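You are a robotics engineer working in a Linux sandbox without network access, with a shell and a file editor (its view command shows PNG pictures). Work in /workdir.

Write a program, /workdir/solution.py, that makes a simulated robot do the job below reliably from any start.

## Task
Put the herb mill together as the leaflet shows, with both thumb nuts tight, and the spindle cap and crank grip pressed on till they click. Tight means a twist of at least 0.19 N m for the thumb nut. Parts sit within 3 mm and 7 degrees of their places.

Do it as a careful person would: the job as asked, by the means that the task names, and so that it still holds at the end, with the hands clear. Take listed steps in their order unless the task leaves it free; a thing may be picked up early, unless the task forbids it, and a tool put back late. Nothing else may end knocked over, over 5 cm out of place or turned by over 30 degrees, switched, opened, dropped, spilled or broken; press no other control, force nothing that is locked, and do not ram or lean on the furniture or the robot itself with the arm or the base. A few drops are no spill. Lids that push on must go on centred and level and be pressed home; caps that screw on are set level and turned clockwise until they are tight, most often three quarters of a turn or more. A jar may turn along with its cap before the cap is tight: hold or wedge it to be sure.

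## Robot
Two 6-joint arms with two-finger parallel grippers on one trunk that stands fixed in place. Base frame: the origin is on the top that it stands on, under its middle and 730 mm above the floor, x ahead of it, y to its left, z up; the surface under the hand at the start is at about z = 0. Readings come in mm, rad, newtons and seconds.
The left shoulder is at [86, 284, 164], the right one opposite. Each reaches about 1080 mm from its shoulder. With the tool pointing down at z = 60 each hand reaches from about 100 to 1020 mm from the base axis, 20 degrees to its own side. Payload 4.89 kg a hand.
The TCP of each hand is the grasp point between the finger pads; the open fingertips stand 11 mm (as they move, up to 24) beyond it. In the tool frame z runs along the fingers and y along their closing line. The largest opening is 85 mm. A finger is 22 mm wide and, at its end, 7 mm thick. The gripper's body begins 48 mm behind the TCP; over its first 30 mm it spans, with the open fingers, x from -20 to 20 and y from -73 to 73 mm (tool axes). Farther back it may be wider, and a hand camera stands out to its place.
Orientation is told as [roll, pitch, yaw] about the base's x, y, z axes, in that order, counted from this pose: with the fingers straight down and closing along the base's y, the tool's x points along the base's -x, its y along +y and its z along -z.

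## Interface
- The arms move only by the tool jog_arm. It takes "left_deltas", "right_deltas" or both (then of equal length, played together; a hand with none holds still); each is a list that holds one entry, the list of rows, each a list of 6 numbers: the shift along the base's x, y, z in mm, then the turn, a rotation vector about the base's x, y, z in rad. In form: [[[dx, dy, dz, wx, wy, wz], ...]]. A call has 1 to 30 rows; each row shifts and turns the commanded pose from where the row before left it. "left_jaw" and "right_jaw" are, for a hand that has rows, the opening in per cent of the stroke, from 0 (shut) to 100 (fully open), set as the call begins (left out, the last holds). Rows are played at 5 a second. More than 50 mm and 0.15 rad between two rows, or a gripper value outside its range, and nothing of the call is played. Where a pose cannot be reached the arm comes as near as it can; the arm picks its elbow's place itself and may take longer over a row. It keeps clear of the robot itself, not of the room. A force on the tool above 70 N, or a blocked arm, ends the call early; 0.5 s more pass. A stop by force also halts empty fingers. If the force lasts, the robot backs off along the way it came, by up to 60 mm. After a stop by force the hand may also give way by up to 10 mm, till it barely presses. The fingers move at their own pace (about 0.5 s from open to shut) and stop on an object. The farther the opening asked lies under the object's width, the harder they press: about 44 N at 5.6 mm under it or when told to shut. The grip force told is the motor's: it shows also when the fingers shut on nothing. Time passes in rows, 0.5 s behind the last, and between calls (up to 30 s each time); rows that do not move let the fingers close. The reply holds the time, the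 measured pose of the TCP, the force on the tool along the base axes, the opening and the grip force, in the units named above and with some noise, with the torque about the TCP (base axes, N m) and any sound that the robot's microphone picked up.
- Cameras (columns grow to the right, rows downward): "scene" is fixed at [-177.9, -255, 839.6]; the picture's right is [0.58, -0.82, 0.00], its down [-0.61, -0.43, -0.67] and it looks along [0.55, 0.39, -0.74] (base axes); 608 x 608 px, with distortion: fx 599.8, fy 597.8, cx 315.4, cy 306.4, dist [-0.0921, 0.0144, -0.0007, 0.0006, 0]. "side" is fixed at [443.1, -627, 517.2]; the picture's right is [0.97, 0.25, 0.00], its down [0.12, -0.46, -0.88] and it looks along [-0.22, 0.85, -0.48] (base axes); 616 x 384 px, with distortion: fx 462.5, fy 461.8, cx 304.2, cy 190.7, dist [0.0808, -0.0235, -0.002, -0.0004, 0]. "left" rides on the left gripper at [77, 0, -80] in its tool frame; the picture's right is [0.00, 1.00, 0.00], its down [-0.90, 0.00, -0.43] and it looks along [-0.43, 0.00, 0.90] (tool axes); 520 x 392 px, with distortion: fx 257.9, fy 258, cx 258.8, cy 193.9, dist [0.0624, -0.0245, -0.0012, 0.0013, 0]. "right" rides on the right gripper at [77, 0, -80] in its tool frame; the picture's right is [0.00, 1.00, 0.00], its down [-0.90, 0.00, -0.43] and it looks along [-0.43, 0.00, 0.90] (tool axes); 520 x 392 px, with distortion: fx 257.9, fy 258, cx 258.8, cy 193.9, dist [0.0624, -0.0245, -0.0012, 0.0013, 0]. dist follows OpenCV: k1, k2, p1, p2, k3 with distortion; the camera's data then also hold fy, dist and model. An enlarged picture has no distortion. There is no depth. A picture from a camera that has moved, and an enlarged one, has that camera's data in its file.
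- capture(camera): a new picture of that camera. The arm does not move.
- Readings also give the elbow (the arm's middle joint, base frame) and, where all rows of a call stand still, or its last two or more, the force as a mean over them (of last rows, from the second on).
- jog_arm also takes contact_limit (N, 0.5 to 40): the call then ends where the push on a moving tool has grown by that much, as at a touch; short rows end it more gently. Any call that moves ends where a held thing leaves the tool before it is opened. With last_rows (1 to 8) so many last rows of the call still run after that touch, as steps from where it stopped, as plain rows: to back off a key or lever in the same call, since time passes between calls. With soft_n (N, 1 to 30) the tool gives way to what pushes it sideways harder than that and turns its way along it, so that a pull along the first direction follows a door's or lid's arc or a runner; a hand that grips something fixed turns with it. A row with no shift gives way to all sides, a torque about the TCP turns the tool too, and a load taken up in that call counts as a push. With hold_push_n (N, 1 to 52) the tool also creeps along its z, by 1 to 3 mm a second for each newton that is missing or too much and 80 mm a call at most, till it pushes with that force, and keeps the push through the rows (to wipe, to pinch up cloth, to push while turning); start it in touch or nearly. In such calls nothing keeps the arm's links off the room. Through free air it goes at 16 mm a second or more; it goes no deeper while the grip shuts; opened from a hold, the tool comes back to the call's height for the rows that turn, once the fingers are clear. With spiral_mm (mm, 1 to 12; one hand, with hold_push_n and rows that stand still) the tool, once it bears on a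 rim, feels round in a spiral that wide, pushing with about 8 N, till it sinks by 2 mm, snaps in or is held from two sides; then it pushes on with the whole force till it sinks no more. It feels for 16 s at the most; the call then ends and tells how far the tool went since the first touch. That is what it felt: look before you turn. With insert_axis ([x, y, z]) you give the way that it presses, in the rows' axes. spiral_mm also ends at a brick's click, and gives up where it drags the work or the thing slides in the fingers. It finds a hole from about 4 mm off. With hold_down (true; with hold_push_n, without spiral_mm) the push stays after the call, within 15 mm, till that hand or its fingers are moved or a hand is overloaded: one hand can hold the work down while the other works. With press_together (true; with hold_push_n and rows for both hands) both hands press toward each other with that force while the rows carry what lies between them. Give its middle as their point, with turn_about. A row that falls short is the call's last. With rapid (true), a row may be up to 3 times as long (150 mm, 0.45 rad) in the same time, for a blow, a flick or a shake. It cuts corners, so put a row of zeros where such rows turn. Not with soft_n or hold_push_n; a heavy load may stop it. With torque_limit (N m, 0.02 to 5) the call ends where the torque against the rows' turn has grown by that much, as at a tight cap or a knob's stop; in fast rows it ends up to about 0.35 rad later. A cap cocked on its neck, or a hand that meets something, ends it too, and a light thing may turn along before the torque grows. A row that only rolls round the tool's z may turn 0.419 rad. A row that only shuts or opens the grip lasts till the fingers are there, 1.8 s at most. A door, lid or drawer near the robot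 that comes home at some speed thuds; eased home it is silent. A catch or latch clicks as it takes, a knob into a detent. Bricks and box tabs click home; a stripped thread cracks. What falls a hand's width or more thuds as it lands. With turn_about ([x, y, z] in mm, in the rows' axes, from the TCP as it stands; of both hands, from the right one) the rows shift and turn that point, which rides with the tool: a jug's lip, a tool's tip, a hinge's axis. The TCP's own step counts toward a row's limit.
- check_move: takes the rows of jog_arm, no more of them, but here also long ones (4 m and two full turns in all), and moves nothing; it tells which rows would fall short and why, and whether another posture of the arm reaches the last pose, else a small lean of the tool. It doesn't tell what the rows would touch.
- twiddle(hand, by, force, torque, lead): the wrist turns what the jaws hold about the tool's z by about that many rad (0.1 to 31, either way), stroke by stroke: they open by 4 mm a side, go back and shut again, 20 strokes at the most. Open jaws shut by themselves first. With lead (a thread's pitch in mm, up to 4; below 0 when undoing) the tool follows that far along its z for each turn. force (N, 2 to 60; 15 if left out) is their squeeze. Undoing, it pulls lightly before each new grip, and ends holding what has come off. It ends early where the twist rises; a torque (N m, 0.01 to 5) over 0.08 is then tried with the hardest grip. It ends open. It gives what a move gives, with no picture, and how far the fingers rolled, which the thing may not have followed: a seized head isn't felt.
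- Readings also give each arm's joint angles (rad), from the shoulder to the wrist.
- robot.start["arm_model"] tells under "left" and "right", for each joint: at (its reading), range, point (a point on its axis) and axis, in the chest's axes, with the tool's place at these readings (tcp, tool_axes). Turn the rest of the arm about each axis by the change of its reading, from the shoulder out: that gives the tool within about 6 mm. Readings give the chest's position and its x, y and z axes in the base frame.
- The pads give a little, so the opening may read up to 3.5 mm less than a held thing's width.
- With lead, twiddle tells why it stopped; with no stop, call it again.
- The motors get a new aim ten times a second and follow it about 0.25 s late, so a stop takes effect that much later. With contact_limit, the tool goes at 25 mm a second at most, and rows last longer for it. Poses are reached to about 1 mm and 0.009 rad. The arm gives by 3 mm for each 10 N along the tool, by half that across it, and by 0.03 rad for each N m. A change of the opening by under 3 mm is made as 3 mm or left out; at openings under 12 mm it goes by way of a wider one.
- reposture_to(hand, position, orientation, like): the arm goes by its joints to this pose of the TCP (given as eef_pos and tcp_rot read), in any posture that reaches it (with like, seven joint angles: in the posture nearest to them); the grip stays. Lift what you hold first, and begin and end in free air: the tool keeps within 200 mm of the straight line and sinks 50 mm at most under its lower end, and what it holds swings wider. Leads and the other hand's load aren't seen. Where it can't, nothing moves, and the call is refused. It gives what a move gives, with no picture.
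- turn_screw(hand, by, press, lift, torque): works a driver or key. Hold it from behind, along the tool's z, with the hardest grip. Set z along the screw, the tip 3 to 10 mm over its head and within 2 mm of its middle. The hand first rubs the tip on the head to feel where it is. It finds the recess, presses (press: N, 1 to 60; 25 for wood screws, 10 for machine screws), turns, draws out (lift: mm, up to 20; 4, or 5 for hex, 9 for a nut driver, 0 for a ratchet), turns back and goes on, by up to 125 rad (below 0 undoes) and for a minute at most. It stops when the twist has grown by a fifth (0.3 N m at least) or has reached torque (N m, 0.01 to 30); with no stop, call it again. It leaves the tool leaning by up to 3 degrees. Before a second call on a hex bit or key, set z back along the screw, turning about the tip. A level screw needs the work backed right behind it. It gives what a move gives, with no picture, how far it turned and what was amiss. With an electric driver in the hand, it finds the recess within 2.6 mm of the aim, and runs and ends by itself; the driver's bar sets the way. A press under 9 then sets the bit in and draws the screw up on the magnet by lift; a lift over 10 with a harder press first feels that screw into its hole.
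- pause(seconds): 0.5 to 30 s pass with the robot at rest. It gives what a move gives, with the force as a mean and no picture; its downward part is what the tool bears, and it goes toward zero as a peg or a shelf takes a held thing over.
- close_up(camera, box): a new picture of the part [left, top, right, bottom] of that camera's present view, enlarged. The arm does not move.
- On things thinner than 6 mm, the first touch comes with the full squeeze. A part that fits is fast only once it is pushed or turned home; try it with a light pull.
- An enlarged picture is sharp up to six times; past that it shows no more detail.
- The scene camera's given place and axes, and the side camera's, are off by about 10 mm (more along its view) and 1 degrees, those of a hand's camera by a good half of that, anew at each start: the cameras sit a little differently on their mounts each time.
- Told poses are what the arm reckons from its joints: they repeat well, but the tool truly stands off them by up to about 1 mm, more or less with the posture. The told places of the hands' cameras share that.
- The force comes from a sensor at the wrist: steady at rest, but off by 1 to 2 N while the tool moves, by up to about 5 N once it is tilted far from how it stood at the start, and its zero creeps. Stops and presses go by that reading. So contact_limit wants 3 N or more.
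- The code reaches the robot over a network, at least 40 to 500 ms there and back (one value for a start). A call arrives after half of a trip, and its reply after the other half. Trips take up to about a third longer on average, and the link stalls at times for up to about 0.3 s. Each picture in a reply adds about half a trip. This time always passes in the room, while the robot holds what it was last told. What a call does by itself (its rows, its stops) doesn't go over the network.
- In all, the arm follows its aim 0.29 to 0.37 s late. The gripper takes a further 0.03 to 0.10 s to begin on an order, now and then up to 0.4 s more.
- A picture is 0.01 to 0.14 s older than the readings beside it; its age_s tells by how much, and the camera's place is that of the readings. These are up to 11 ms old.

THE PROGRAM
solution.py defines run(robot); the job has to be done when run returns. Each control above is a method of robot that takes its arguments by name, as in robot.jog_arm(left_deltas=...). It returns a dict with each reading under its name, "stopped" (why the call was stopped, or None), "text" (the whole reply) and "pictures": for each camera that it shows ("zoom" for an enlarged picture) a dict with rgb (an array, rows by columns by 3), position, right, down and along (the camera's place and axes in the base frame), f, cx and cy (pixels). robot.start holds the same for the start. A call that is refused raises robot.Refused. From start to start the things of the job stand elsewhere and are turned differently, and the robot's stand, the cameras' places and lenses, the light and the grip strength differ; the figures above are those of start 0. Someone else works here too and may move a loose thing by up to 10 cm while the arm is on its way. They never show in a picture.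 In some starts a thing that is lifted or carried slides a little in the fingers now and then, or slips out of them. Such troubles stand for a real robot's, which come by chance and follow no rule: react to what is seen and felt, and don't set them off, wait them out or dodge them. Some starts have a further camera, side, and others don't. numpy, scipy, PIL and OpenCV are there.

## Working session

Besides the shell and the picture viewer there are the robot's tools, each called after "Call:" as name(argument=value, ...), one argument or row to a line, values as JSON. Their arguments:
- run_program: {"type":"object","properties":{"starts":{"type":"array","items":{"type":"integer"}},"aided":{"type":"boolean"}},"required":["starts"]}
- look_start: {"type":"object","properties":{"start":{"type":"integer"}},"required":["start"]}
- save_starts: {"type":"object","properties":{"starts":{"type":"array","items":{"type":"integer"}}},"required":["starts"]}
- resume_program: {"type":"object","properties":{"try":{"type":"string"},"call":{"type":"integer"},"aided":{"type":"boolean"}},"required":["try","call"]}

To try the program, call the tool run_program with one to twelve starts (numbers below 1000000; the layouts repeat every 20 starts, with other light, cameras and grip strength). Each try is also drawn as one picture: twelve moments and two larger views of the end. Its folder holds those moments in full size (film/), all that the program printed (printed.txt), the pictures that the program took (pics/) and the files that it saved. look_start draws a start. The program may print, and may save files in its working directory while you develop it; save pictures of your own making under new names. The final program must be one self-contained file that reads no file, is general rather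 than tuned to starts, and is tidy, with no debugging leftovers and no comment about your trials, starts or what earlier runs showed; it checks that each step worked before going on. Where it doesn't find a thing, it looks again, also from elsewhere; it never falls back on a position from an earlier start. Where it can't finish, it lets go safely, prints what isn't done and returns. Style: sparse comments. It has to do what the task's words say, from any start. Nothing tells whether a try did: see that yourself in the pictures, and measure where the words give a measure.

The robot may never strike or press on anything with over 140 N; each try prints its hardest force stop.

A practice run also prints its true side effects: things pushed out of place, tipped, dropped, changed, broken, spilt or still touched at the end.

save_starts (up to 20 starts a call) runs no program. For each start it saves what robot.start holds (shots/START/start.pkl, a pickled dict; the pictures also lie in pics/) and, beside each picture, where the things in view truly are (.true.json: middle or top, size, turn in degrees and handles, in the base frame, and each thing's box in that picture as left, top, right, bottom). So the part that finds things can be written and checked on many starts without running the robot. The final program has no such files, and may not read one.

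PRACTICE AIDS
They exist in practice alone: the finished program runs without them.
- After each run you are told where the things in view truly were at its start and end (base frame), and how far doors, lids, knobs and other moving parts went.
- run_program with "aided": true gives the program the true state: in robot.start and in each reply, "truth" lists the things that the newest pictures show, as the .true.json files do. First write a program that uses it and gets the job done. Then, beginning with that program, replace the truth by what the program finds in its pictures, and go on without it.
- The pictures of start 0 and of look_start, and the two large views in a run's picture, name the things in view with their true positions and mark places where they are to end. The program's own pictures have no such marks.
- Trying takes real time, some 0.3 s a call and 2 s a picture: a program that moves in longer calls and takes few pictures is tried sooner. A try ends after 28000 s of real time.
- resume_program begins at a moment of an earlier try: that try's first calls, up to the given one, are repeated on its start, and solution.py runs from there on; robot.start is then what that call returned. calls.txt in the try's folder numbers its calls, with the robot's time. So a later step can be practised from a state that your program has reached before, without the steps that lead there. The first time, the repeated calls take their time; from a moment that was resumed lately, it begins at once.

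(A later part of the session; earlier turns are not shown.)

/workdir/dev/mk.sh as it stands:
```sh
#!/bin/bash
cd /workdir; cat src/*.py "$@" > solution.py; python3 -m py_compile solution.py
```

```bash
cd /workdir && cat src/h_job*
```

```text
# ---------------------------------------------------------------- the assembly

SPINDLE_FOOT = 48.0
SPINDLE_TOP = SPINDLE_FOOT + SPINDLE_LENGTH
CRANK_Z = SPINDLE_FOOT + SPINDLE_SHOULDER
NUT_TWIST, PRESS = 0.28, 30.0


class Seat(NamedTuple):
    place: tuple    # in the housing's frame
    entry: float    # height of the part's foot where it can first touch
    free: float     # how far above its place the part may stop and still count as put on


SEATS = {
    "drawer": Seat((0, FRONT_Y, FLOOR_Z), 0, 0),
    "spindle": Seat((0, 0, SPINDLE_FOOT), BUSH_TOP, 4),
    "spring": Seat((0, 0, BUSH_TOP), SPINDLE_TOP, 2),
    "cone": Seat((0, 0, 78), SPINDLE_TOP, 2),
    "ring": Seat((0, 0, 60), SPINDLE_TOP, 2),
    "hopper": Seat((0, 0, 90.1), SPINDLE_TOP, 2),
    "nut": Seat((STUD_X, 0, 93.6), STUD_TOP, 8),
    "crank": Seat((0, 0, CRANK_Z), SPINDLE_TOP, 2),
    "cap": Seat((0, 0, CRANK_Z + 12), SPINDLE_TOP, 6),
    "grip": Seat((PIN_X, 0, CRANK_Z + 4.8), CRANK_Z + PIN_TOP, 10),
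}
DRAWER_OUT, DRAWER_IN, KNOB = -87.0, -41.0, 26.0


class Assembly(Bench):
    def place_of(self, part, housing=None):
        """Where the part belongs, going by the things that it sits on."""
        housing = self.housing.pose if housing is None else housing
        x, y, z = SEATS[part.kind].place
        if part.kind == "nut" and self.all("nut").index(part):
            x = -x
        place, crank = housing @ shift(x, y, z), self.all("crank")[0]
        if part.kind == "grip" and crank.fitted:
            place[:2, 3] = apply(crank.pose, (PIN_X, 0, PIN_TOP))[:2]
        elif SEATS[part.kind].entry == SPINDLE_TOP and self.spindle.fitted:
            place[:2, 3] = apply(self.spindle.pose, (0, 0, SPINDLE_LENGTH))[:2]
        return level(place)

    def seatings(self, part, grasp, opening, housing=None):
        """Pairs (tool pose at the start of the way in, at its end) that have room, the easiest first."""
        hand, seat, place = self.hand, SEATS[part.kind], self.place_of(part, housing)
        step = SYMMETRY.get(part.kind, 15)
        ends = np.array([place @ turn(yaw) @ inv(grasp) for yaw in range(0, 360, step)])
        if part.kind == "drawer":
            starts, ends = (place @ shift(0, y, 2) @ inv(place) @ ends for y in (DRAWER_OUT, DRAWER_IN))
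        else:
            starts = raised(ends, seat.entry + 6 - seat.place[2])
        if seat.entry == SPINDLE_TOP:
            ends = raised(ends, max(place[2, 3] - seat.place[2] + SPINDLE_TOP + 1.5 - PALM - ends[0, 2, 3], 0))
        slack = np.minimum(hand.slack(starts, opening, (part, grasp), margin=0),
                           hand.slack(ends, opening + 12, skip=(part, self.spindle), margin=0))
        effort = [abs(wrap(yaw_of(end @ FLIP) - hand.yaw)) / 30 for end in ends] - np.minimum(slack, 12)
        return [(starts[index], ends[index]) for index in np.argsort(effort) if slack[index] > 0]

    def fitting_picks(self, part):
        """The ways to take the part from which it can go straight into its place."""
        return self.picks(part, GRIPS[part.kind][:1], PITCHES[:7] if part is self.spindle else (0,),
                          lambda pick: self.seatings(part, inv(pick.pose) @ part.pose, pick.grip.width))

    def is_handy(self, part, pose):
        """Whether the part, standing at the pose, is out of the way and can be taken beside the growing mill."""
        trial, others = Thing(part.kind, pose), [thing for thing in self.room.things if thing is not part]
        with self.room.supposing(self.reserved[:1] if part.kind == "drawer" else self.reserved):
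            if self.room.thing_gaps(placed(pose, part.shape.balls)) < 5:
                return False
        with self.room.supposing(others + self.reserved[:1] * (part.kind != "drawer")):
            home = tool_pose(self.hand.arm.shoulder + (290, -220, 120), 0)
            return any(self.hand.route(home, pick.hover, pick.opening)
                       for pick in islice(self.picks(trial, GRIPS[part.kind][:1], (0,)), 4))

    def bring_out(self, part):
        self.lift(part, self.picks(part, GRIPS[part.kind], PITCHES))
        self.set_down(lambda spot: self.is_handy(part, spot))

    def fetch(self, part):
        if self.hand.load is part:
            return
        first = next(self.fitting_picks(part), None) if part.known else None
        self.find(part, first and yaw_of(first.pose @ FLIP))
        if part is not self.spindle and next(self.fitting_picks(part), None) is None:
            self.bring_out(part)
            self.find(part)
        self.lift(part, self.fitting_picks(part))

    def is_workable(self, site):
        """Whether the hand would get at every place of the mill with the housing standing there."""
        hand, room = self.hand, self.room
        fixed = [thing for thing in room.things if thing.kind in ("stand", "spindle", "packet")]
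        with room.supposing(fixed):
            balls = placed(site, SHAPES["mill"].balls[::5])
            if min(room.fixed_gaps(balls) - 4, room.thing_gaps(balls) - 4) < 0:
                return False
        with room.supposing(fixed + [Thing("housing", site)]):
            for x, z in ((-STUD_X, 130), (STUD_X, 130), (0, 110), (0, 200), (PIN_X, 180)):
                poses = [site @ tool_pose((x, 0, z), yaw) for yaw in range(0, 360, 30)]
                if np.sum(hand.slack(poses, 40, skip=room.things[-1:], margin=2) > 0) < 9:
                    return False
            drawer, grip = Thing("drawer", np.eye(4)), GRIPS["drawer"][0]
            return (any(self.seatings(drawer, inv(grip_pose(np.eye(4), grip, yaw)), grip.width, site)
                        for yaw in grip.yaws)
                    and next(self.picks(self.spindle, GRIPS["spindle"], PITCHES[:7]), None) is not None)

    def choose_site(self):
        """The workable pose for the housing that is nearest to where it stands."""
        moves = sorted(product(range(-140, 141, 10), range(-140, 141, 10), (0, -12, 12, -24, 24)),
                       key=lambda move: np.hypot(*move[:2]) + abs(move[2]) + 100 * (np.hypot(*move[:2]) > 42))
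        for x, y, yaw in moves:
            site = shift(x, y) @ level(self.housing.pose) @ turn(yaw)
            onward = shift(*3 * unit(np.array([x, y, 0.0]))) @ site
            if self.is_workable(site):
                return onward if self.is_workable(onward) else site
        raise Failed("there is no room to work round the housing")

    def clear_site(self):
        """Moves aside the parts that are in the way or hard to get at, and shifts the housing if it must."""
        self.find(self.housing)
        self.measure_mill()
        site = self.choose_site()
        self.reserved = [Thing("mill", site), Thing("way", site)]
        for part in self.room.things:
            if part.kind in SEATS and part is not self.spindle and part.known and not self.is_handy(part, part.pose):
                self.find(part)
                self.bring_out(part)
        if np.abs(site - self.housing.pose).max() > 0.2 and not self.is_workable(level(self.housing.pose)):
            self.slide_housing(site)
        return self.is_workable(level(self.housing.pose))

    def slide_housing(self, site):
        hand, housing = self.hand, self.housing
        self.find(housing)
        self.take(housing, self.picks(housing, GRIPS["housing"], PITCHES[:5], lambda pick: hand.slack(
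            [site @ inv(housing.pose) @ pick.pose], pick.opening, skip=(housing,), margin=3)[0] > 0))
        hand.move(site @ inv(hand.grasp), 3.0, still=2, contact_limit=25)
        hand.let_go(8)
        hand.rise(50)
        self.find(housing)

    def measure_mill(self):
        """Measures the housing and the spindle's top from straight above."""
        hand, housing, spindle = self.hand, self.housing, self.spindle
        for _ in range(2):
            points = apply(housing.pose, np.r_[CORNERS * (72, 42, 0) + (0, 0, 66), [(0, 0, SPINDLE_TOP)]])
            hand.go_and_see(points, 120)
            view = hand.look(around(housing.shape, housing.pose, 3), skip=(housing,))
            pose, quality = locate(housing.shape, [view], housing.pose, [5, 5, 0, 0, 0, 3], [5, 5, 0.7, 0, 0, 3])
            before = housing.pose
            if quality > LOOKS["housing"].least:
                housing.pose, self.table = pose, pose[2, 3]
            else:
                housing.known = False
                self.find(housing)
            for part in self.room.things:
                if part.fitted:
                    part.pose = housing.pose @ inv(before) @ part.pose
            if quality > LOOKS["housing"].least:
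                break
        if spindle.fitted and not self.all("crank")[0].fitted:
            guess = housing.pose @ shift(z=SPINDLE_FOOT) @ turn(wrap(yaw_of(inv(housing.pose) @ spindle.pose), 90))
            view = hand.look(apply(guess, CORNERS * 9 + (0, 0, SPINDLE_LENGTH)), skip=(spindle,))
            pose, quality = locate(spindle.shape, [view], guess, [0, 0, 0, 1.6, 1.6, 45], [0.2, 0.2, 0.3, 2, 2, 45])
            if quality < 0.45:
                raise Failed("the spindle's top is not where it should be")
            spindle.pose = pose

    def is_seated(self, part):
        """Looks for the part at its place, from aside and from above, and measures the mill anew."""
        hand, drawer = self.hand, part.kind == "drawer"
        place = self.place_of(part)
        part.pose, part.known, part.fitted = place, True, False
        points = around(part.shape, place, 8)
        points = points[apply(inv(place), points)[:, 1] < 10] if drawer else points[points[:, 2] > 60]
        hand.go_and_see(points, 140, 0.45, yaw_of(place) + 90 if drawer else None, 4.0 if drawer else 1.0)
        views = [hand.look(points, skip=(part,))]
        self.measure_mill()
        views.append(hand.look(points, skip=(part,)))
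        place, swing = self.place_of(part), {"spindle": 45, "crank": 20, "hopper": 2}.get(part.kind, 0)
        spans = [1.5, 3, 0, 0, 0, 1] if drawer else [1.5, 1.5, 2.5, 0, 0, swing]
        pose, quality = locate(part.shape, views, place, spans, np.add(spans, (0, 0, 0.3, 0.7, 0.7, 0)))
        spans = [2, 25, 0, 0, 0, 2] if drawer else [2.5, 2.5, 30, 0, 0, swing]
        other, better = locate(part.shape, views, place @ (shift(y=-24) if drawer else shift(z=29)), spans,
                               np.add(spans, (0, 0, 0.3, 3, 3, 0)))
        if better > quality + 0.1:
            pose, quality = other, better
        part.pose, part.known = pose, quality > 0.3
        off = inv(place) @ pose
        part.fitted = bool(part.known and norm(off[:3, 3]) < 2.4 and tilt_of(off) < 4)
        return part.fitted

    def is_on_mill(self, part):
        off = (inv(self.place_of(part)) @ part.pose)[:3, 3]
        if part is self.hand.load or not part.known:
            return False
        return abs(off[0]) < 4 and (-50 < off[1] < 4 if part.kind == "drawer" else abs(off[1]) < 4 and off[2] > -4)

    def approach(self, part):
        """Carries the part to where its way in begins; returns the tool's pose at the end of that way."""
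        hand, housing = self.hand, self.housing
        self.fetch(part)
        ways = self.seatings(part, hand.grasp, hand.opening)
        over = 20 * (part.kind == "drawer")
        start, _ = ways[hand.travel([raised(start, over) for start, _ in ways])]
        self.check_hold()
        view = hand.look(around(housing.shape, housing.pose, 3), skip=(housing,))
        if len(view.edges(housing.shape, housing.pose)[0]) > 30:
            pose, quality = locate(housing.shape, [view], housing.pose, [4, 4, 0, 0, 0, 2])
            if quality < 0.3:
                hand.rise(20)
                self.measure_mill()
                raise Failed("the mill has been moved")
        start, end = min(self.seatings(part, hand.grasp, hand.opening), key=lambda way: np.abs(way[0] - start).sum(),
                         default=(None, None))
        if start is None:
            raise Failed(f"there is no room to put the {part.kind} on")
        hand.settle(start)
        return end

    def lower(self, part, end):
        """Lowers the part, feeling round for the hole wherever it catches."""
        hand, free = self.hand, SEATS[part.kind].free
        for _ in range(4):
            hand.move(raised(hand.aim, end[2, 3] - 1 - hand.aim[2, 3]), 3.0, contact_limit=4)
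            caught = hand.pose[2, 3]
            if caught < end[2, 3] + free:
                return
            hand.play([hand.aim] * 2, hold_push_n=6, spiral_mm=3, insert_axis=[0, 0, -1])
            if hand.pose[2, 3] < end[2, 3] + free:
                return
            if hand.pose[2, 3] > caught - 1.5:
                break
        hand.rise(10)
        self.check_hold()
        self.measure_mill()
        raise Failed(f"the {part.kind} did not go on")

    def slip_on(self, part):
        self.lower(part, self.approach(part))
        self.hand.let_go()
        self.hand.rise(30)

    def slide_in(self, drawer):
        hand = self.hand
        if not self.is_on_mill(drawer):
            end = self.approach(drawer)
            start = hand.aim
            if hand.move(end, 4.0, contact_limit=5) and norm((hand.pose - end)[:3, 3]) > 8:
                hand.move(start, 8.0)
                raise Failed("the drawer did not go into its opening")
            hand.move(raised(hand.aim, -4), 1.5, contact_limit=3)
            hand.let_go(10)
            hand.rise(45)
        place = self.place_of(drawer)
        out = (inv(place) @ drawer.pose)[1, 3]
        starts = [place @ tool_pose((0, out - KNOB - 18, 34), yaw) for yaw in ACROSS]
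        start = starts[hand.travel([raised(pose, 30) for pose in starts], 0)]
        if hand.move(start, 6.0, contact_limit=5):
            raise Failed("the fingers did not get behind the drawer's knob")
        hand.move(shift(*place[:3, 1] * (10 - out)) @ start, 4.0, contact_limit=5)
        hand.move(shift(*place[:3, 1] * -10) @ hand.aim)
        drawer.pose = place
        hand.rise(50)

    def screw_on(self, nut):
        hand = self.hand
        if not self.is_on_mill(nut):
            self.lower(nut, self.approach(nut))
            hand.let_go()
        else:
            hand.travel([pick.hover for pick in islice(self.picks(nut, GRIPS["nut"], (0,)), 8)], 37)
        grip, stud, stops = GRIPS["nut"][0]._replace(point=(0, 0, 13)), self.place_of(nut), 0
        height = grip_pose(nut.pose, grip, 0)[2, 3]
        for _ in range(12):
            hand.settle(tool_pose((*stud[:2, 3], height), hand.yaw))
            hand.read(self.robot.twiddle(hand=hand.side, by=12.5, force=15, torque=NUT_TWIST, lead=1.0))
            hand.lose_aim()
            stops = stops + 1 if "torque" in (hand.reply["stopped"] or "") else 0
            height = max(hand.pose[2, 3], grip_pose(stud, grip, 0)[2, 3])
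            if stops == 2:
                break
        nut.pose = stud
        hand.rise(40)
        if stops < 2:
            raise Failed("the nut did not come tight")

    def press_on(self, part):
        hand = self.hand
        self.lower(part, self.approach(part))
        for force in (12, 20, PRESS):
            hand.play([hand.aim] * 5, hold_push_n=force)
            if "click" in hand.reply["text"]:
                break
        hand.let_go()
        hand.rise(30)

    def attempt(self, action, times=6):
        """Repeats the action until it reports success, getting the hand clear after each mishap."""
        for _ in range(times):
            try:
                if action():
                    return
                trouble = "it did not check out"
            except (Failed, self.robot.Refused) as mishap:
                trouble = mishap
                self.back_off()
            print("Trying again:", trouble)
        raise Failed(trouble)

    def back_off(self):
        try:
            self.hand.rise()
        except (Failed, self.robot.Refused):
            self.hand.lose_aim()

    def fit(self, part, put_on):
        def once():
            put_on(part)
            return self.is_seated(part)

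        self.attempt(once)

    def steps(self):
        yield "looking over the table", lambda: (self.measure_room(), self.survey())
        yield "making room", lambda: self.attempt(self.clear_site, 8)
        ways = {"drawer": self.slide_in, "nut": self.screw_on, "cap": self.press_on, "grip": self.press_on}
        for kind in SEATS:
            for part in self.all(kind):
                yield f"fitting the {kind}", partial(self.fit, part, ways.get(kind, self.slip_on))

    def stand_clear(self):
        hand = self.hand
        try:
            if hand.load:
                self.set_down()
            hand.travel([tool_pose(hand.arm.shoulder + (x, -120, 150), 0) for x in (340, 300, 400)], STROKE)
        except (Failed, self.robot.Refused) as mishap:
            print("The hand could not be parked:", mishap)


def run(robot):
    assembly = Assembly(robot)
    steps = list(assembly.steps())
    for index, (name, action) in enumerate(steps):
        try:
            action()
        except (Failed, robot.Refused) as trouble:
            print(f"Stopped while {name}: {trouble}. Not done:", ", ".join(name for name, _ in steps[index:]))
            break
    else:
        print("The herb mill is together.")
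    assembly.stand_clear()
```

```bash
cd /workdir && cat dev/log.py dev/fits.py dev/starts.py dev/harness.py dev/fake.py dev/shots.py dev/lib.py
```

```text
# ---- dev logging
import pickle, time, sys, traceback
np.set_printoptions(suppress=True, precision=1, linewidth=220)
KINDS = {'mill housing': 'housing', 'catch drawer': 'drawer', 'spindle stand': 'stand', 'spindle': 'spindle', 'burr spring': 'spring', 'cone burr': 'cone', 'ring burr': 'ring', 'hopper': 'hopper', 'thumb nut': 'nut', 'crank': 'crank', 'spindle cap': 'cap', 'crank grip': 'grip'}
KNOWN = ('clock', 'left_', 'right_', 'chest', 'left joints', 'right joints', 'hardest press', 'stops so far')
LOG = open('log.txt', 'w'); SHOTS = []; NAMES = {id(v): k for k, v in SHAPES.items()}
def log(*a): print(*a, file=LOG, flush=True)
def six(p): return np.r_[p[:3, 3], np.degrees(rotvec(p))]
def callers(n=2, k=3):
    out = []; f = sys._getframe(n)
    while f and len(out) < k:
        if f.f_code.co_name not in ('play', 'move', '<lambda>', '<genexpr>', '<listcomp>', 'wrapped', 'once', 'attempt', 'zoom', 'view'): out.append(f.f_code.co_name)
        f = f.f_back
    return '<'.join(out)
class Proxy:
    def __init__(s, robot):
        s._r = robot; s.n = 0; s.start = robot.start; s.Refused = robot.Refused; s.seen = {}; s.t = 0
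    def __getattr__(s, name):
        f = getattr(s._r, name)
        def call(**k):
            s.n += 1
            try: r = f(**k)
            except s.Refused as e: log(f'#{s.n} REFUSED {name} {e} {callers()}'); raise
            x = ' | '.join(x for x in r['text'].split('\n') if x.strip() and not x.startswith(KNOWN)).replace('the force on the tool changed by as much as was asked; the commanded pose now lies on the row\'s line, as far along as the tool got', 'TOUCH')
            if name in ('jog_arm', 'twiddle'):
                h = 'right' if 'right_deltas' in k else 'left'; s.t = r['clock']
                o = {a: b for a, b in k.items() if 'deltas' not in a and a not in ('hand', 'insert_axis')}
                log(f"#{s.n} t{r['clock']:.0f} {callers()} {h[0]} {np.array(r[h + '_eef_pos'])} {np.degrees(r[h + '_tcp_rot']).round()} w{r[h + '_gripper_width']} g{r[h + '_grip_force']:.0f} F{np.array(r[h + '_ft_force']).round()} {' '.join(f'{a}={b:.3g}' for a, b in o.items())} {x[:330]}")
            elif name == 'check_move' and 'fall short' in x: log(f'#{s.n} CHECK {callers()} {x[:200]}')
            for o in r.get('truth') or ():
                if o['name'] in KINDS and o['name'] != 'thumb nut' or o['name'] == 'thumb nut':
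                    now = (tuple(o['centre']), o.get('yaw'), o.get('tilt'))
                    old = s.seen.setdefault(o['name'], [])
                    if not any(norm(np.subtract(now[0], p[0])) < 1.9 and abs(wrap((now[1] or 0) - (p[1] or 0))) < 3 and abs((now[2] or 0) - (p[2] or 0)) < 3 for p in old):
                        old.append(now); log(f"      TRUTH {KINDS[o['name']]} {o['centre']} yaw {o.get('yaw')} tilt {o.get('tilt')} z {o.get('foot_top_z')}")
            return r
        return call
_locate = locate
def locate(shape, views, guess, spans, sigmas=None, axes=None):
    pose, q = _locate(shape, views, guess, spans, sigmas, axes)
    who = callers(2, 2)
    if not who.startswith(('candidates', 'find_leaflet', 'calibrate')):
        kind = NAMES.get(id(shape), '?'); d = six(inv(guess) @ pose)
        log(f"   fit{len(SHOTS)} {who} {kind} q{q:.2f} d{d} at {pose[:3, 3]} yaw {yaw_of(pose):.1f}")
        SHOTS.append(dict(tag=f'{who} {kind} q{q:.2f}', kind=kind, pose=pose, guess=guess, spans=spans, sigmas=sigmas, axes=axes, views=[pack(v) for v in views]))
    return pose, q
def pack(v):
    if not hasattr(v, 'packed'): v.packed = dict(jpg=cv2.imencode('.jpg', v.rgb, [1, 97])[1], f=v.focal, cx=v.centre[0], cy=v.centre[1], pose=v.pose, blockers=[(p, NAMES.get(id(s)) or s.blocks[0][1]) for p, s in v.blockers])
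    return v.packed
_candidates = candidates
def candidates(kind, views, low, high, is_free):
    fits = _candidates(kind, views, low, high, is_free)
    log(f'   candidates {kind}', ' '.join(f'{q:.2f}@{p[0, 3]:.0f},{p[1, 3]:.0f}' for p, q in fits[:4]))
    SHOTS.append(dict(tag='candidates ' + kind, kind=kind, pose=fits[0][0] if fits else np.eye(4), low=low, high=high, views=[pack(v) for v in views]))
    return fits
def traced(cls, *names):
    for name in names:
        def make(f, name):
            def wrapped(self, *a, **k):
                log(f"== {name} {getattr(a[0], 'kind', '') if a else ''}")
                try: r = f(self, *a, **k)
                except Failed as e: log(f'!! {name}: {e}'); raise
                if name in ('is_seated', 'choose_site'): log('   ->', r if name == 'is_seated' else six(inv(self.housing.pose) @ r))
                return r
            return wrapped
        setattr(cls, name, make(getattr(cls, name), name))
traced(Assembly, 'survey', 'clear_site', 'choose_site', 'bring_out', 'slide_housing', 'set_down', 'slip_on', 'slide_in', 'screw_on', 'press_on', 'is_seated', 'stand_clear')
_run = run
def run(robot):
    t = time.time(); robot = Proxy(robot)
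    try: _run(robot)
    except Exception: log(traceback.format_exc()); raise
    finally:
        pickle.dump(SHOTS, open('fits.pkl', 'wb')); log('real', round(time.time() - t), 'cpu', round(time.process_time()))
"""python3 dev/fits.py RUN ncols scale idx... : fitted outlines of logged fits"""
from lib import *
def fits(run): return pickle.load(open(run+'/fits.pkl','rb'))
def unpack(p):
    bl=[(P,SHAPES[k] if isinstance(k,str) else fingers_shape(2*(abs(k)-3.7))) for P,k in p['blockers']]
    return View(dict(p,rgb=cv2.imdecode(p['jpg'],1)),p['pose'],bl)
if __name__=='__main__':
    S=fits(sys.argv[1]);ims=[];lab=[]
    for a in sys.argv[4:]:
        raw=a.endswith('r');s=S[int(a.rstrip('r'))]
        for p in s['views']: ims.append(overlay(unpack(p),[] if raw else [(SHAPES[s['kind']],s['pose'])]));lab.append(a+' '+s['tag'])
    mont(ims,int(sys.argv[2]),'/workdir/v/m.png',lab,float(sys.argv[3]))
from lib import *
def und(p):
    K=np.array([[p['f'],0,p['cx']],[0,p.get('fy',p['f']),p['cy']],[0,0,1]]);K2=K.copy();K2[1,1]=p['f']
    return dict(p,rgb=cv2.undistort(p['rgb'],K,np.array(p['dist']),None,K2) if 'dist' in p else p['rgb'])
def start(n): return pickle.load(open(f'/workdir/shots/{n}/start.pkl','rb'))
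def truth(n):
    T={}
    for f in glob.glob(f'/workdir/shots/{n}/pics/*.true.json'):
        for o in json.load(open(f))['things']: T[(o['name'],tuple(o['centre']))]=o
    return list(T.values())
def sview(n,cam):
    p=und(start(n)['pictures'][cam]);P=told_pose(p)
    return View(p,P,[(P@inv(MOUNT),fingers_shape(85))] if cam in('left','right') else [])
exec(open('/workdir/dev/harness.py').read())
# ---- dev harness
import pickle, time, os, sys
np.set_printoptions(suppress=True, precision=2, linewidth=200)
KINDS = {'mill housing': 'housing', 'catch drawer': 'drawer', 'spindle stand': 'stand', 'spindle': 'spindle', 'burr spring': 'spring', 'cone burr': 'cone', 'ring burr': 'ring', 'hopper': 'hopper', 'thumb nut': 'nut', 'crank': 'crank', 'spindle cap': 'cap', 'crank grip': 'grip'}
OFFS = {'housing': (0, 12.5), 'drawer': (0, -27), 'crank': (-34, 0)}
KNOWN = ('clock', 'left_', 'right_', 'chest', 'left joints', 'right joints', 'hardest press', 'stops so far')
class Proxy:
    def __init__(s, robot, n=0):
        s._r = robot; s.n = n; s.start = dict(robot.start); s.Refused = robot.Refused; s.truth = robot.start.get('truth'); s.shots = []; s.last = robot.start
    def __getattr__(s, name):
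        f = getattr(s._r, name)
        def call(**k):
            s.n += 1; r = f(**k)
            if r.get('truth'): s.truth = r['truth']
            if 'clock' in r and 'left_eef_pos' in r: s.last = r
            x = ' | '.join(x for x in r['text'].split('\n') if x.strip() and not x.startswith(KNOWN))
            if x and name not in ('capture', 'close_up', 'check_move'): print(f'   [{s.n} {name}] ' + x.replace('the force on the tool changed by as much as was asked; the commanded pose now lies on the row\'s line, as far along as the tool got', 'TOUCH')[:420])
            return r
        return call
def truth_pose(o):
    k = KINDS[o['name']]
    return flat(*o['centre'][:2], o.get('yaw', 0)) @ shift(*OFFS.get(k, (0, 0)), SPINDLE_IN_STAND if k == 'spindle' else 0)
def room_from_truth(T):
    room = Room(); room.left_wall = 550.; room.leaflet = flat(530, 100)
    for o in T:
        if o['name'] in KINDS: room.things.append(Thing(KINDS[o['name']], truth_pose(o)))
        elif o['name'] == 'leaflet' and o['centre'][1] > -400: room.leaflet = flat(*o['centre'][:2], o['yaw'] + 90) @ shift(-95.5)
        elif 'packet' in o['name']: room.left_wall = o['centre'][1] + 822.
    room.far_wall = 700. if room.leaflet is None else room.leaflet[0, 3] + 205
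    return room
def six(p): return np.r_[p[:3, 3], np.degrees(rotvec(p))]
def rep(h, tag=''):
    print(f"{tag} #{h.robot.n} t{h.reply['clock']} p{h.pose[:3,3]} r{np.degrees(rotvec(h.pose@FLIP))} F{h.force} M{h.moment} w{h.reply[h.side+'_gripper_width']} g{h.reply[h.side+'_grip_force']}")
def keep(h, view, tag, items=()):
    h.robot.shots.append(dict(tag=tag, cam=h.side, rgb=view.rgb, f=view.focal, cx=view.centre[0], cy=view.centre[1], pose=view.pose, tool=view.tool, opening=h.opening, items=[(t.kind, t.pose) for t in items], n=h.robot.n))
def flush(robot):
    pickle.dump(robot.shots, open('shots.pkl', 'wb'))
def checkpoint(robot, room, hands, name):
    st = dict(n=robot.n, walls=(room.left_wall, room.far_wall, room.leaflet), things=[(t.kind, t.pose, t.fitted) for t in room.things], start={k: robot.start[k] for k in ('arm_model', 'chest position')},
              hands={h.side: dict(mount=h.mount, bias=h.bias, aim=h.aim, grasp=h.grasp, load=room.things.index(h.load) if h.load else None, lens={k: v for k, v in h.lens.items() if k != 'rgb'}, reply={k: v for k, v in h.reply.items() if k not in ('pictures', 'truth')}) for h in hands})
    pickle.dump(st, open(f'cp_{name}.pkl', 'wb')); print('CHECKPOINT', name, robot.n)
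def restore(robot, path):
    st = pickle.load(open(path, 'rb')); robot = Proxy(robot, st['n']); room = Room()
    room.left_wall, room.far_wall, room.leaflet = st['walls']
    for k, p, f in st['things']:
        room.things.append(Thing(k, p)); room.things[-1].fitted = f
    hands = []
    for side, d in st['hands'].items():
        robot.start = {**d['reply'], **st['start'], 'pictures': {side: d['lens']}}
        h = Hand(robot, side, room); h.mount, h.bias, h.aim, h.grasp = d['mount'], d['bias'], d['aim'], d['grasp']
        h.rests = 0; h.load = None if d['load'] is None else room.things[d['load']]; hands.append(h)
    hands[0].other, hands[1].other = hands[1], hands[0]
    return robot, room, hands
def begin(robot):
    robot = Proxy(robot); room = room_from_truth(robot.truth)
    hands = [Hand(robot, s, room) for s in ('left', 'right')]
    hands[0].other, hands[1].other = hands[1], hands[0]
    return robot, room, hands
def first(room, kind, k=0): return [t for t in room.things if t.kind == kind][k]
def why(h, pose, opening=85, load=None, skip=()):
    poses = np.array([pose]); links, limits, _ = h.arm.solve(poses); hand = placed(poses, hand_balls(opening))
    mv = np.concatenate([links[:, 4:], hand], 1)
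    print('WHY', pose[:3, 3], 'limits', limits, 'self', gaps_between(hand, links[:, :30]), 'table', (hand[..., 2] - hand[..., 3]).min(), 'fixed', h.room.fixed_gaps(mv), 'trunk', (MOUNTING.gaps(mv[0,:,:3])-mv[0,:,3]).min(), 'other', gaps_between(mv, h.other.balls()), 'links', h.room.thing_gaps(links[:, 4:], skip), 'things', h.room.thing_gaps(hand, skip))
"""kinematic stand-in for the robot, to check the logic before a real try"""
import pickle,json,glob,numpy as np,sys,importlib.util
from scipy.spatial.transform import Rotation as Rot
class Fake:
    class Refused(Exception): pass
    def __init__(s,n):
        s.start=pickle.load(open(f'/workdir/shots/{n}/start.pkl','rb'));T={}
        for f in glob.glob(f'/workdir/shots/{n}/pics/*.true.json'):
            for o in json.load(open(f))['things']: T[(o['name'],tuple(o['centre']))]=o
        s.start['truth']=list(T.values()); s.r={k:v for k,v in s.start.items() if k not in('pictures','arm_model')}; s.r['text']='';s.rows=0
    def jog_arm(s,**k):
        r=s.r=dict(s.r)
        for h in('left','right'):
            if h+'_deltas' in k:
                rows=k[h+'_deltas'][0]; assert 1<=len(rows)<=30
                p=np.array(r[h+'_eef_pos'],float);R=Rot.from_euler('xyz',r[h+'_tcp_rot'])
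                for w in np.array(rows):
                    assert np.linalg.norm(w[:3])<=50 and np.linalg.norm(w[3:])<=.15,w
                    p=p+w[:3];R=Rot.from_rotvec(w[3:])*R
                r[h+'_eef_pos']=list(p);r[h+'_tcp_rot']=list(R.as_euler('xyz'));r['clock']=round(r['clock']+len(rows)*.2+.7,1)
                if h+'_jaw' in k: r[h+'_gripper_width']=k[h+'_jaw']*.85 or s.held(h)
        return r
    def held(s,h):
        import inspect
        for f in inspect.stack():
            if f.function=='pick': return f.frame.f_locals['w']
        return 0
    def capture(s,camera): return dict(text='',stopped=None)
    def twiddle(s,**k): return s.r
    def pause(s,**k): return s.r
    def close_up(s,camera,box):
        r=s.r;P=np.eye(4);P[:3,3]=r[camera+'_eef_pos'];P[:3,:3]=Rot.from_euler('xyz',r[camera+'_tcp_rot']).as_matrix()@np.diag([-1.,1,-1]);C=P@s.M
        z=520/(box[2]-box[0])
        return dict(text='',stopped=None,pictures=dict(zoom=dict(rgb=np.zeros((392,520,3),np.uint8),position=C[:3,3],right=C[:3,0],down=C[:3,1],along=C[:3,2],f=258*z,cx=(258.8-box[0])*z,cy=(193.9-box[1])*z)))
def load():
    spec=importlib.util.spec_from_file_location('sol','/workdir/solution.py');m=importlib.util.module_from_spec(spec);spec.loader.exec_module(m);Fake.M=m.MOUNT;return m
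if __name__=='__main__':
    import os;os.chdir('/tmp');m=load();m.locate=lambda shape,views,guess,*a,**k:(guess,1.0)
    m.run(Fake(int(sys.argv[1])))
import pickle,sys,cv2,numpy as np
def mont(ims,n,out,labels=None,scale=1):
    ims=[cv2.resize(i,None,fx=scale,fy=scale,interpolation=cv2.INTER_AREA if scale<1 else cv2.INTER_CUBIC) if scale!=1 else i.copy() for i in ims]
    h=max(i.shape[0] for i in ims); w=max(i.shape[1] for i in ims)
    ims=[cv2.copyMakeBorder(i,0,h-i.shape[0],0,w-i.shape[1],0) for i in ims]
    if labels:
        for i,l in zip(ims,labels): cv2.putText(i,str(l),(3,14),0,0.5,(255,255,0),1)
    while len(ims)%n: ims.append(np.zeros_like(ims[0]))
    cv2.imwrite(out,np.vstack([np.hstack(ims[k:k+n]) for k in range(0,len(ims),n)])[...,::-1])
def gam(i,g=0.7): return (255*(i/255.)**g).astype(np.uint8)
if __name__=='__main__':
    S=pickle.load(open(sys.argv[1]+'/shots.pkl','rb'))
    sel=[(i,s) for i,s in enumerate(S) if any(s['tag']==t or (t[-1]=='*' and s['tag'].startswith(t[:-1])) or t==str(i) for t in sys.argv[3:])]
    mont([gam(s['rgb']) for i,s in sel],int(sys.argv[2]),'v/m.png',[f"{i} {s['tag']} {s['cam']}" for i,s in sel])
import glob,pickle,sys,json,time
sys.path.insert(0,'/workdir/dev')
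from shots import mont,gam
exec(''.join(open(f).read() for f in sorted(glob.glob('/workdir/src/*.py'))))
np.set_printoptions(suppress=True,precision=2,linewidth=200)
def overlay(view,items,scale=1):
    im=cv2.resize(gam(view.rgb),None,fx=scale,fy=scale,interpolation=cv2.INTER_CUBIC)
    for shape,pose in items:
        p,t=view.edges(shape,pose)
        if not len(p): continue
        for u,a in zip(view.trace(p,t,pose)[0],view.agreement(p,t,pose)):
            cv2.circle(im,tuple(np.round(((u+.5)*scale-.5)*16).astype(int)),12,(0,255,255) if a>.3 else (255,0,255),-1,cv2.LINE_AA,4)
    return im
```

```bash
cd /workdir && dev/mk.sh dev/log.py
```

```text
(no output)
```

Call:
run_program(
  starts=[2],
  aided=true,
)

```text
start 2: the program crashed; ended at 80 s after 52 calls; force stops 0; side effects: none; picture: runs/016_start2/film.png
truly, at the start (base frame, mm): mill housing middle [274.0, 108.0, 52.0], turned 27.0 degrees; catch drawer middle [311.0, 356.0, 19.0], turned -116.0 degrees; spindle middle [428.0, 149.0, 59.0], turned -101.0 degrees; burr spring middle [479.0, 423.0, 6.0], turned -150.0 degrees; cone burr middle [294.0, -55.0, 10.0], turned 125.0 degrees; ring burr middle [386.0, 257.0, 15.0], turned 75.0 degrees; hopper middle [443.0, -77.0, 21.0], turned 92.0 degrees; crank middle [154.0, -112.0, 10.0], turned 85.0 degrees; thumb nut middle [312.0, 245.0, 11.0], turned 164.0 degrees; thumb nut middle [378.0, -96.0, 11.0], turned -107.0 degrees; spindle cap middle [103.0, -31.0, 8.0], turned -46.0 degrees; crank grip middle [458.0, 38.0, 16.0], turned -54.0 degrees; leaflet middle [628.0, 100.0, 133.0], turned -90.0 degrees; spindle stand middle [428.0, 149.0, 15.0], turned -101.0 degrees; cornflower tea packet middle [460.0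, -272.0, 10.0], turned -90.0 degrees; marigold tea packet middle [360.0, -272.0, 10.0], turned -90.0 degrees
truly, at the end (base frame, mm): mill housing middle [274.0, 108.0, 52.0], turned 27.0 degrees; catch drawer middle [311.0, 356.0, 19.0], turned -116.0 degrees; spindle middle [428.0, 149.0, 59.0], turned -101.0 degrees; burr spring middle [479.0, 423.0, 6.0], turned -150.0 degrees; cone burr middle [294.0, -55.0, 10.0], turned 125.0 degrees; ring burr middle [386.0, 257.0, 15.0], turned 75.0 degrees; hopper middle [443.0, -77.0, 21.0], turned 92.0 degrees; crank middle [154.0, -112.0, 10.0], turned 85.0 degrees; thumb nut middle [312.0, 245.0, 11.0], turned 164.0 degrees; thumb nut middle [378.0, -96.0, 11.0], turned -107.0 degrees; spindle cap middle [103.0, -31.0, 8.0], turned -46.0 degrees; crank grip middle [458.0, 38.0, 16.0], turned -54.0 degrees; spindle stand middle [428.0, 149.0, 15.0], turned -101.0 degrees; leaflet middle [680.0, -540.0, 148.0], turned -90.0 degrees; cream mailer left lid wing middle [497.0, -437.0, 2.0], turned to 0.0 degrees (shut 90.0, open 0.0); cream mailer left back ear middle [411.0, -425.0, 2.0], turned to 0.0 degrees (shut 90.0, open 0.0)
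truly, parts that move: cream mailer left lid wing turns from 90 (shut) to 0 (open) degrees: 0 at the start, 0 to 0 on the way, 0 at the end; cream mailer left back ear turns from 90 (shut) to 0 (open) degrees: 0 at the start, 0 to 0 on the way, 0 at the end
Traceback (most recent call last):
  File "solution.py", line 1609, in run
    try: _run(robot)
         ~~~~^^^^^^^
  File "solution.py", line 1530, in run
    action()
    ~~~~~~^^
  File "solution.py", line 1509, in <lambda>
    yield "making room", lambda: self.attempt(self.clear_site, 8)
                                 ~~~~~~~~~~~~^^^^^^^^^^^^^^^^^^^^
  File "solution.py", line 1485, in attempt
    if action():
       ~~~~~~^^
  File "solution.py", line 1599, in wrapped
    try: r = f(self, *a, **k)
             ~^^^^^^^^^^^^^^^
  File "solution.py", line 1305, in clear_site
    site = self.choose_site()
  File "solution.py", line 1599, in wrapped
    try: r = f(self, *a, **k)
             ~^^^^^^^^^^^^^^^
  File "solution.py", line 1297, in choose_site
    if self.is_workable(site):
       ~~~~~~~~~~~~~~~~^^^^^^
  File "solution.py", line 1286, in is_workable
    return (any(self.seatings(drawer, inv(grip_pose(np.eye(4), grip, yaw)), grip.width, site)
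            ~~~^^^^^^^^^^^^^^^^^^^^^^^^^^^^^^^^^^^^^^^^^^^^^^^^^^^^^^^^^^^^^^^^^^^^^^^^^^^^^^
  File "solution.py", line 1286, in <genexpr>
    return (any(self.seatings(drawer, inv(grip_pose(np.eye(4), grip, yaw)), grip.width, site)
                ~~~~~~~~~~~~~^^^^^^^^^^^^^^^^^^^^^^^^^^^^^^^^^^^^^^^^^^^^^^^^^^^^^^^^^^^^^^^^
  File "solution.py", line 1228, in seatings
    hand, seat, place = self.hand, SEATS[part.kind], self.place_of(part, housing)
                                                     ~~~~~~~~~~~~~^^^^^^^^^^^^^^^
  File "solution.py", line 1219, in place_of
    place, crank = housing @ shift(x, y, z), self.all("crank")[0]
                                             ~~~~~~~~~~~~~~~~~^^^
IndexError: list index out of range
```

```bash
cd /workdir && cat runs/016_start2/log.txt | cut -c1-220 | head -70; ls runs/016_start2
```

```text
#1 t1 calibrate<measure_room<run l [443.7 343.  271.3] [ 0.  0. -0.] w85.2 g0 F[0. 0. 0.] left_jaw=100 
      TRUTH housing [274.0, 108.0, 52.0] yaw 27.0 tilt 0 z [0.0, 104.0]
      TRUTH drawer [311.0, 356.0, 19.0] yaw -116.0 tilt 0 z [0.0, 38.0]
      TRUTH spindle [428.0, 149.0, 59.0] yaw -101.0 tilt 0 z [4.0, 113.0]
      TRUTH spring [479.0, 423.0, 6.0] yaw -150.0 tilt 0 z [0.0, 12.0]
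      TRUTH cone [294.0, -55.0, 10.0] yaw 125.0 tilt 0 z [0.0, 20.0]
      TRUTH ring [386.0, 257.0, 15.0] yaw 75.0 tilt 0 z [0.0, 30.0]
      TRUTH hopper [443.0, -77.0, 21.0] yaw 92.0 tilt 0 z [0.0, 42.0]
      TRUTH crank [154.0, -112.0, 10.0] yaw 85.0 tilt 0 z [0.0, 19.0]
      TRUTH nut [312.0, 245.0, 11.0] yaw 164.0 tilt 0 z [0.0, 22.0]
      TRUTH nut [378.0, -96.0, 11.0] yaw -107.0 tilt 0 z [0.0, 22.0]
      TRUTH cap [103.0, -31.0, 8.0] yaw -46.0 tilt 0 z [0.0, 15.0]
      TRUTH grip [458.0, 38.0, 16.0] yaw -54.0 tilt 0 z [0.0, 31.0]
      TRUTH stand [428.0, 149.0, 15.0] yaw -101.0 tilt 0 z [0.0, 30.0]
#3 t3 calibrate<measure_room<run r [556.1 -78.8 323.4] [0. 0. 0.] w85.2 g0 F[-0.  0.  0.] right_jaw=100 
#8 t8 follow<travel<measure_room r [ 499.7 -449.2  344. ] [0. 0. 0.] w85.2 g0 F[-0.  0. -0.]  
== survey 
#10 t12 follow<travel<overview l [330.  296.4 284.8] [ -0.  25. -90.] w85.2 g0 F[-0.  1.  1.] left_jaw=100 
#11 t14 overview<survey<run l [330.  296.4 284.8] [ -0.  25. -90.] w85.2 g0 F[-0.  1.  0.]  
#17 t17 follow<travel<overview l [329.9 129.1 284.3] [ -0.  25. -90.] w85.2 g0 F[-0.  1.  0.] left_jaw=100 
#18 t18 overview<survey<run l [329.9 129.2 284.3] [ -0.  25. -90.] w85.2 g0 F[-0.  1.  1.]  
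#24 t21 follow<travel<overview l [329.7 -38.4 285.2] [  0.  25. -90.] w85.2 g0 F[-0.  2.  0.] left_jaw=100 
#25 t22 overview<survey<run l [329.7 -38.2 285.2] [  0.  25. -90.] w85.2 g0 F[-0.  2.  0.]  
#31 t25 follow<travel<overview l [ 329.7 -206.1  284.8] [  0.  25. -90.] w85.2 g0 F[0. 1. 1.] left_jaw=100 
#32 t26 overview<survey<run l [ 329.7 -206.1  284.8] [  0.  25. -90.] w85.2 g0 F[-0.  1.  1.]  
   candidates housing 0.83@268,119 0.26@215,92 0.23@322,147 0.12@435,-82
   candidates hopper 0.86@442,-77 0.15@441,-266 0.13@386,251 0.12@353,-261
   candidates ring 0.87@386,257 0.42@376,-269 0.37@276,-269 0.33@441,-269
   candidates crank 0.85@151,-146 0.40@102,-32 0.23@292,-61 0.21@475,421
   candidates drawer 0.81@287,367 0.48@496,-268 0.36@222,-271 0.33@325,-269
   candidates stand 0.75@427,149 0.51@449,-276 0.35@352,-262 0.25@255,-259
   candidates packet 0.97@260,-272 0.96@459,-272 0.96@359,-272 0.65@386,-272
   candidates packet 0.96@459,-272 0.96@359,-272 0.65@386,-272 0.58@432,-272
   candidates packet 0.96@359,-272 0.65@386,-272 0.27@499,-78 0.26@360,-230
   candidates nut 0.90@311,245 0.88@377,-96 0.49@297,-57 0.39@459,38
   candidates nut 0.88@377,-96 0.51@110,-32 0.49@297,-57 0.39@459,38
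   candidates cone 0.79@293,-55 0.46@107,-33 0.26@473,417 0.20@270,375
   candidates cap 0.90@102,-31 0.54@478,423 0.43@268,376 0.21@299,-306
   candidates spring 0.72@478,423 0.63@268,379 0.35@301,-309 0.25@120,-237
#38 t63 follow<travel<go_and_see l [477.8 346.7  64.3] [  0.   0. -90.] w85.2 g0 F[-0.  0.  0.] left_jaw=100 
#39 t64 go_and_see<see<identify l [477.7 346.7  64.4] [  0.   0. -90.] w85.2 g0 F[-0.  0.  0.]  
   fit14 see<identify spring q0.62 d[-0.3 -0.4 -0.1  0.   0.   0. ] at [477.8 423.    0.4] yaw 0.0
   fit15 see<identify nut q0.16 d[2.2 2.  0.  0.  0.  0. ] at [480.1 425.    0.4] yaw 0.0
   fit16 see<identify cap q0.36 d[ 0.2 -0.3  0.   0.   0.   0. ] at [478.  422.7   0.4] yaw 0.0
   fit17 see<identify cone q0.30 d[2.5 0.4 0.  0.  0.  0. ] at [480.3 423.3   0.4] yaw 0.0
   candidates grip 0.62@457,38 0.24@297,-303 0.24@569,-130 0.16@367,-302
#42 t71 follow<travel<go_and_see l [456.5 -39.6  88.7] [  0.   0. -90.] w85.2 g0 F[-0.  1.  0.] left_jaw=100 
#43 t72 go_and_see<see<identify l [456.5 -39.5  88.5] [  0.   0. -90.] w85.2 g0 F[-0.  1.  0.]  
   fit19 see<identify grip q0.80 d[-0.   0.2 -0.6  0.   0.   0. ] at [457.   38.2  -0.1] yaw 0.0
   fit20 see<identify nut q0.34 d[-0.9 -0.2  0.   0.   0.   0. ] at [456.1  37.9  -0.1] yaw 0.0
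   fit21 see<identify cap q0.13 d[-2.4 -3.   0.   0.   0.   0. ] at [454.6  35.2  -0.1] yaw 0.0
   fit22 see<identify cone q0.18 d[-1.4  3.1  0.   0.   0.   0. ] at [455.6  41.3  -0.1] yaw 0.0
== clear_site 
#46 t75 follow<travel<go_and_see l [273.2  61.7 211.8] [  0.  20. -90.] w85.2 g0 F[0. 1. 1.] left_jaw=100 
#47 t76 go_and_see<see<find l [273.2  61.6 211.8] [  0.  20. -90.] w85.2 g0 F[0. 1. 1.]  
   fit23 see<find housing q0.85 d[ 0.   0.2 -0.9  0.   0.   0. ] at [267.6 119.   -0.4] yaw 27.0
#50 t79 follow<travel<go_and_see l [267.8  73.5 175. ] [  0.  20. -90.] w85.2 g0 F[-0.  1.  1.] left_jaw=100 
#51 t80 go_and_see<measure_mill<clear_site l [267.8  73.6 175. ] [  0.  20. -90.] w85.2 g0 F[0. 0. 1.]  
   fit24 measure_mill<clear_site housing q0.83 d[ 0.2  0.1 -0.5  0.   0.  -0. ] at [267.7 119.2  -0.8] yaw 27.0
== choose_site 
Traceback (most recent call last):
  File "solution.py", line 1609, in run
    try: _run(robot)
         ~~~~^^^^^^^
  File "solution.py", line 1530, in run
    action()
    ~~~~~~^^
  File "solution.py", line 1509, in <lambda>
    yield "making room", lambda: self.attempt(self.clear_site, 8)
                                 ~~~~~~~~~~~~^^^^^^^^^^^^^^^^^^^^
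calls.txt
film
film.png
fits.pkl
log.txt
pics
printed.txt
solution.py
```

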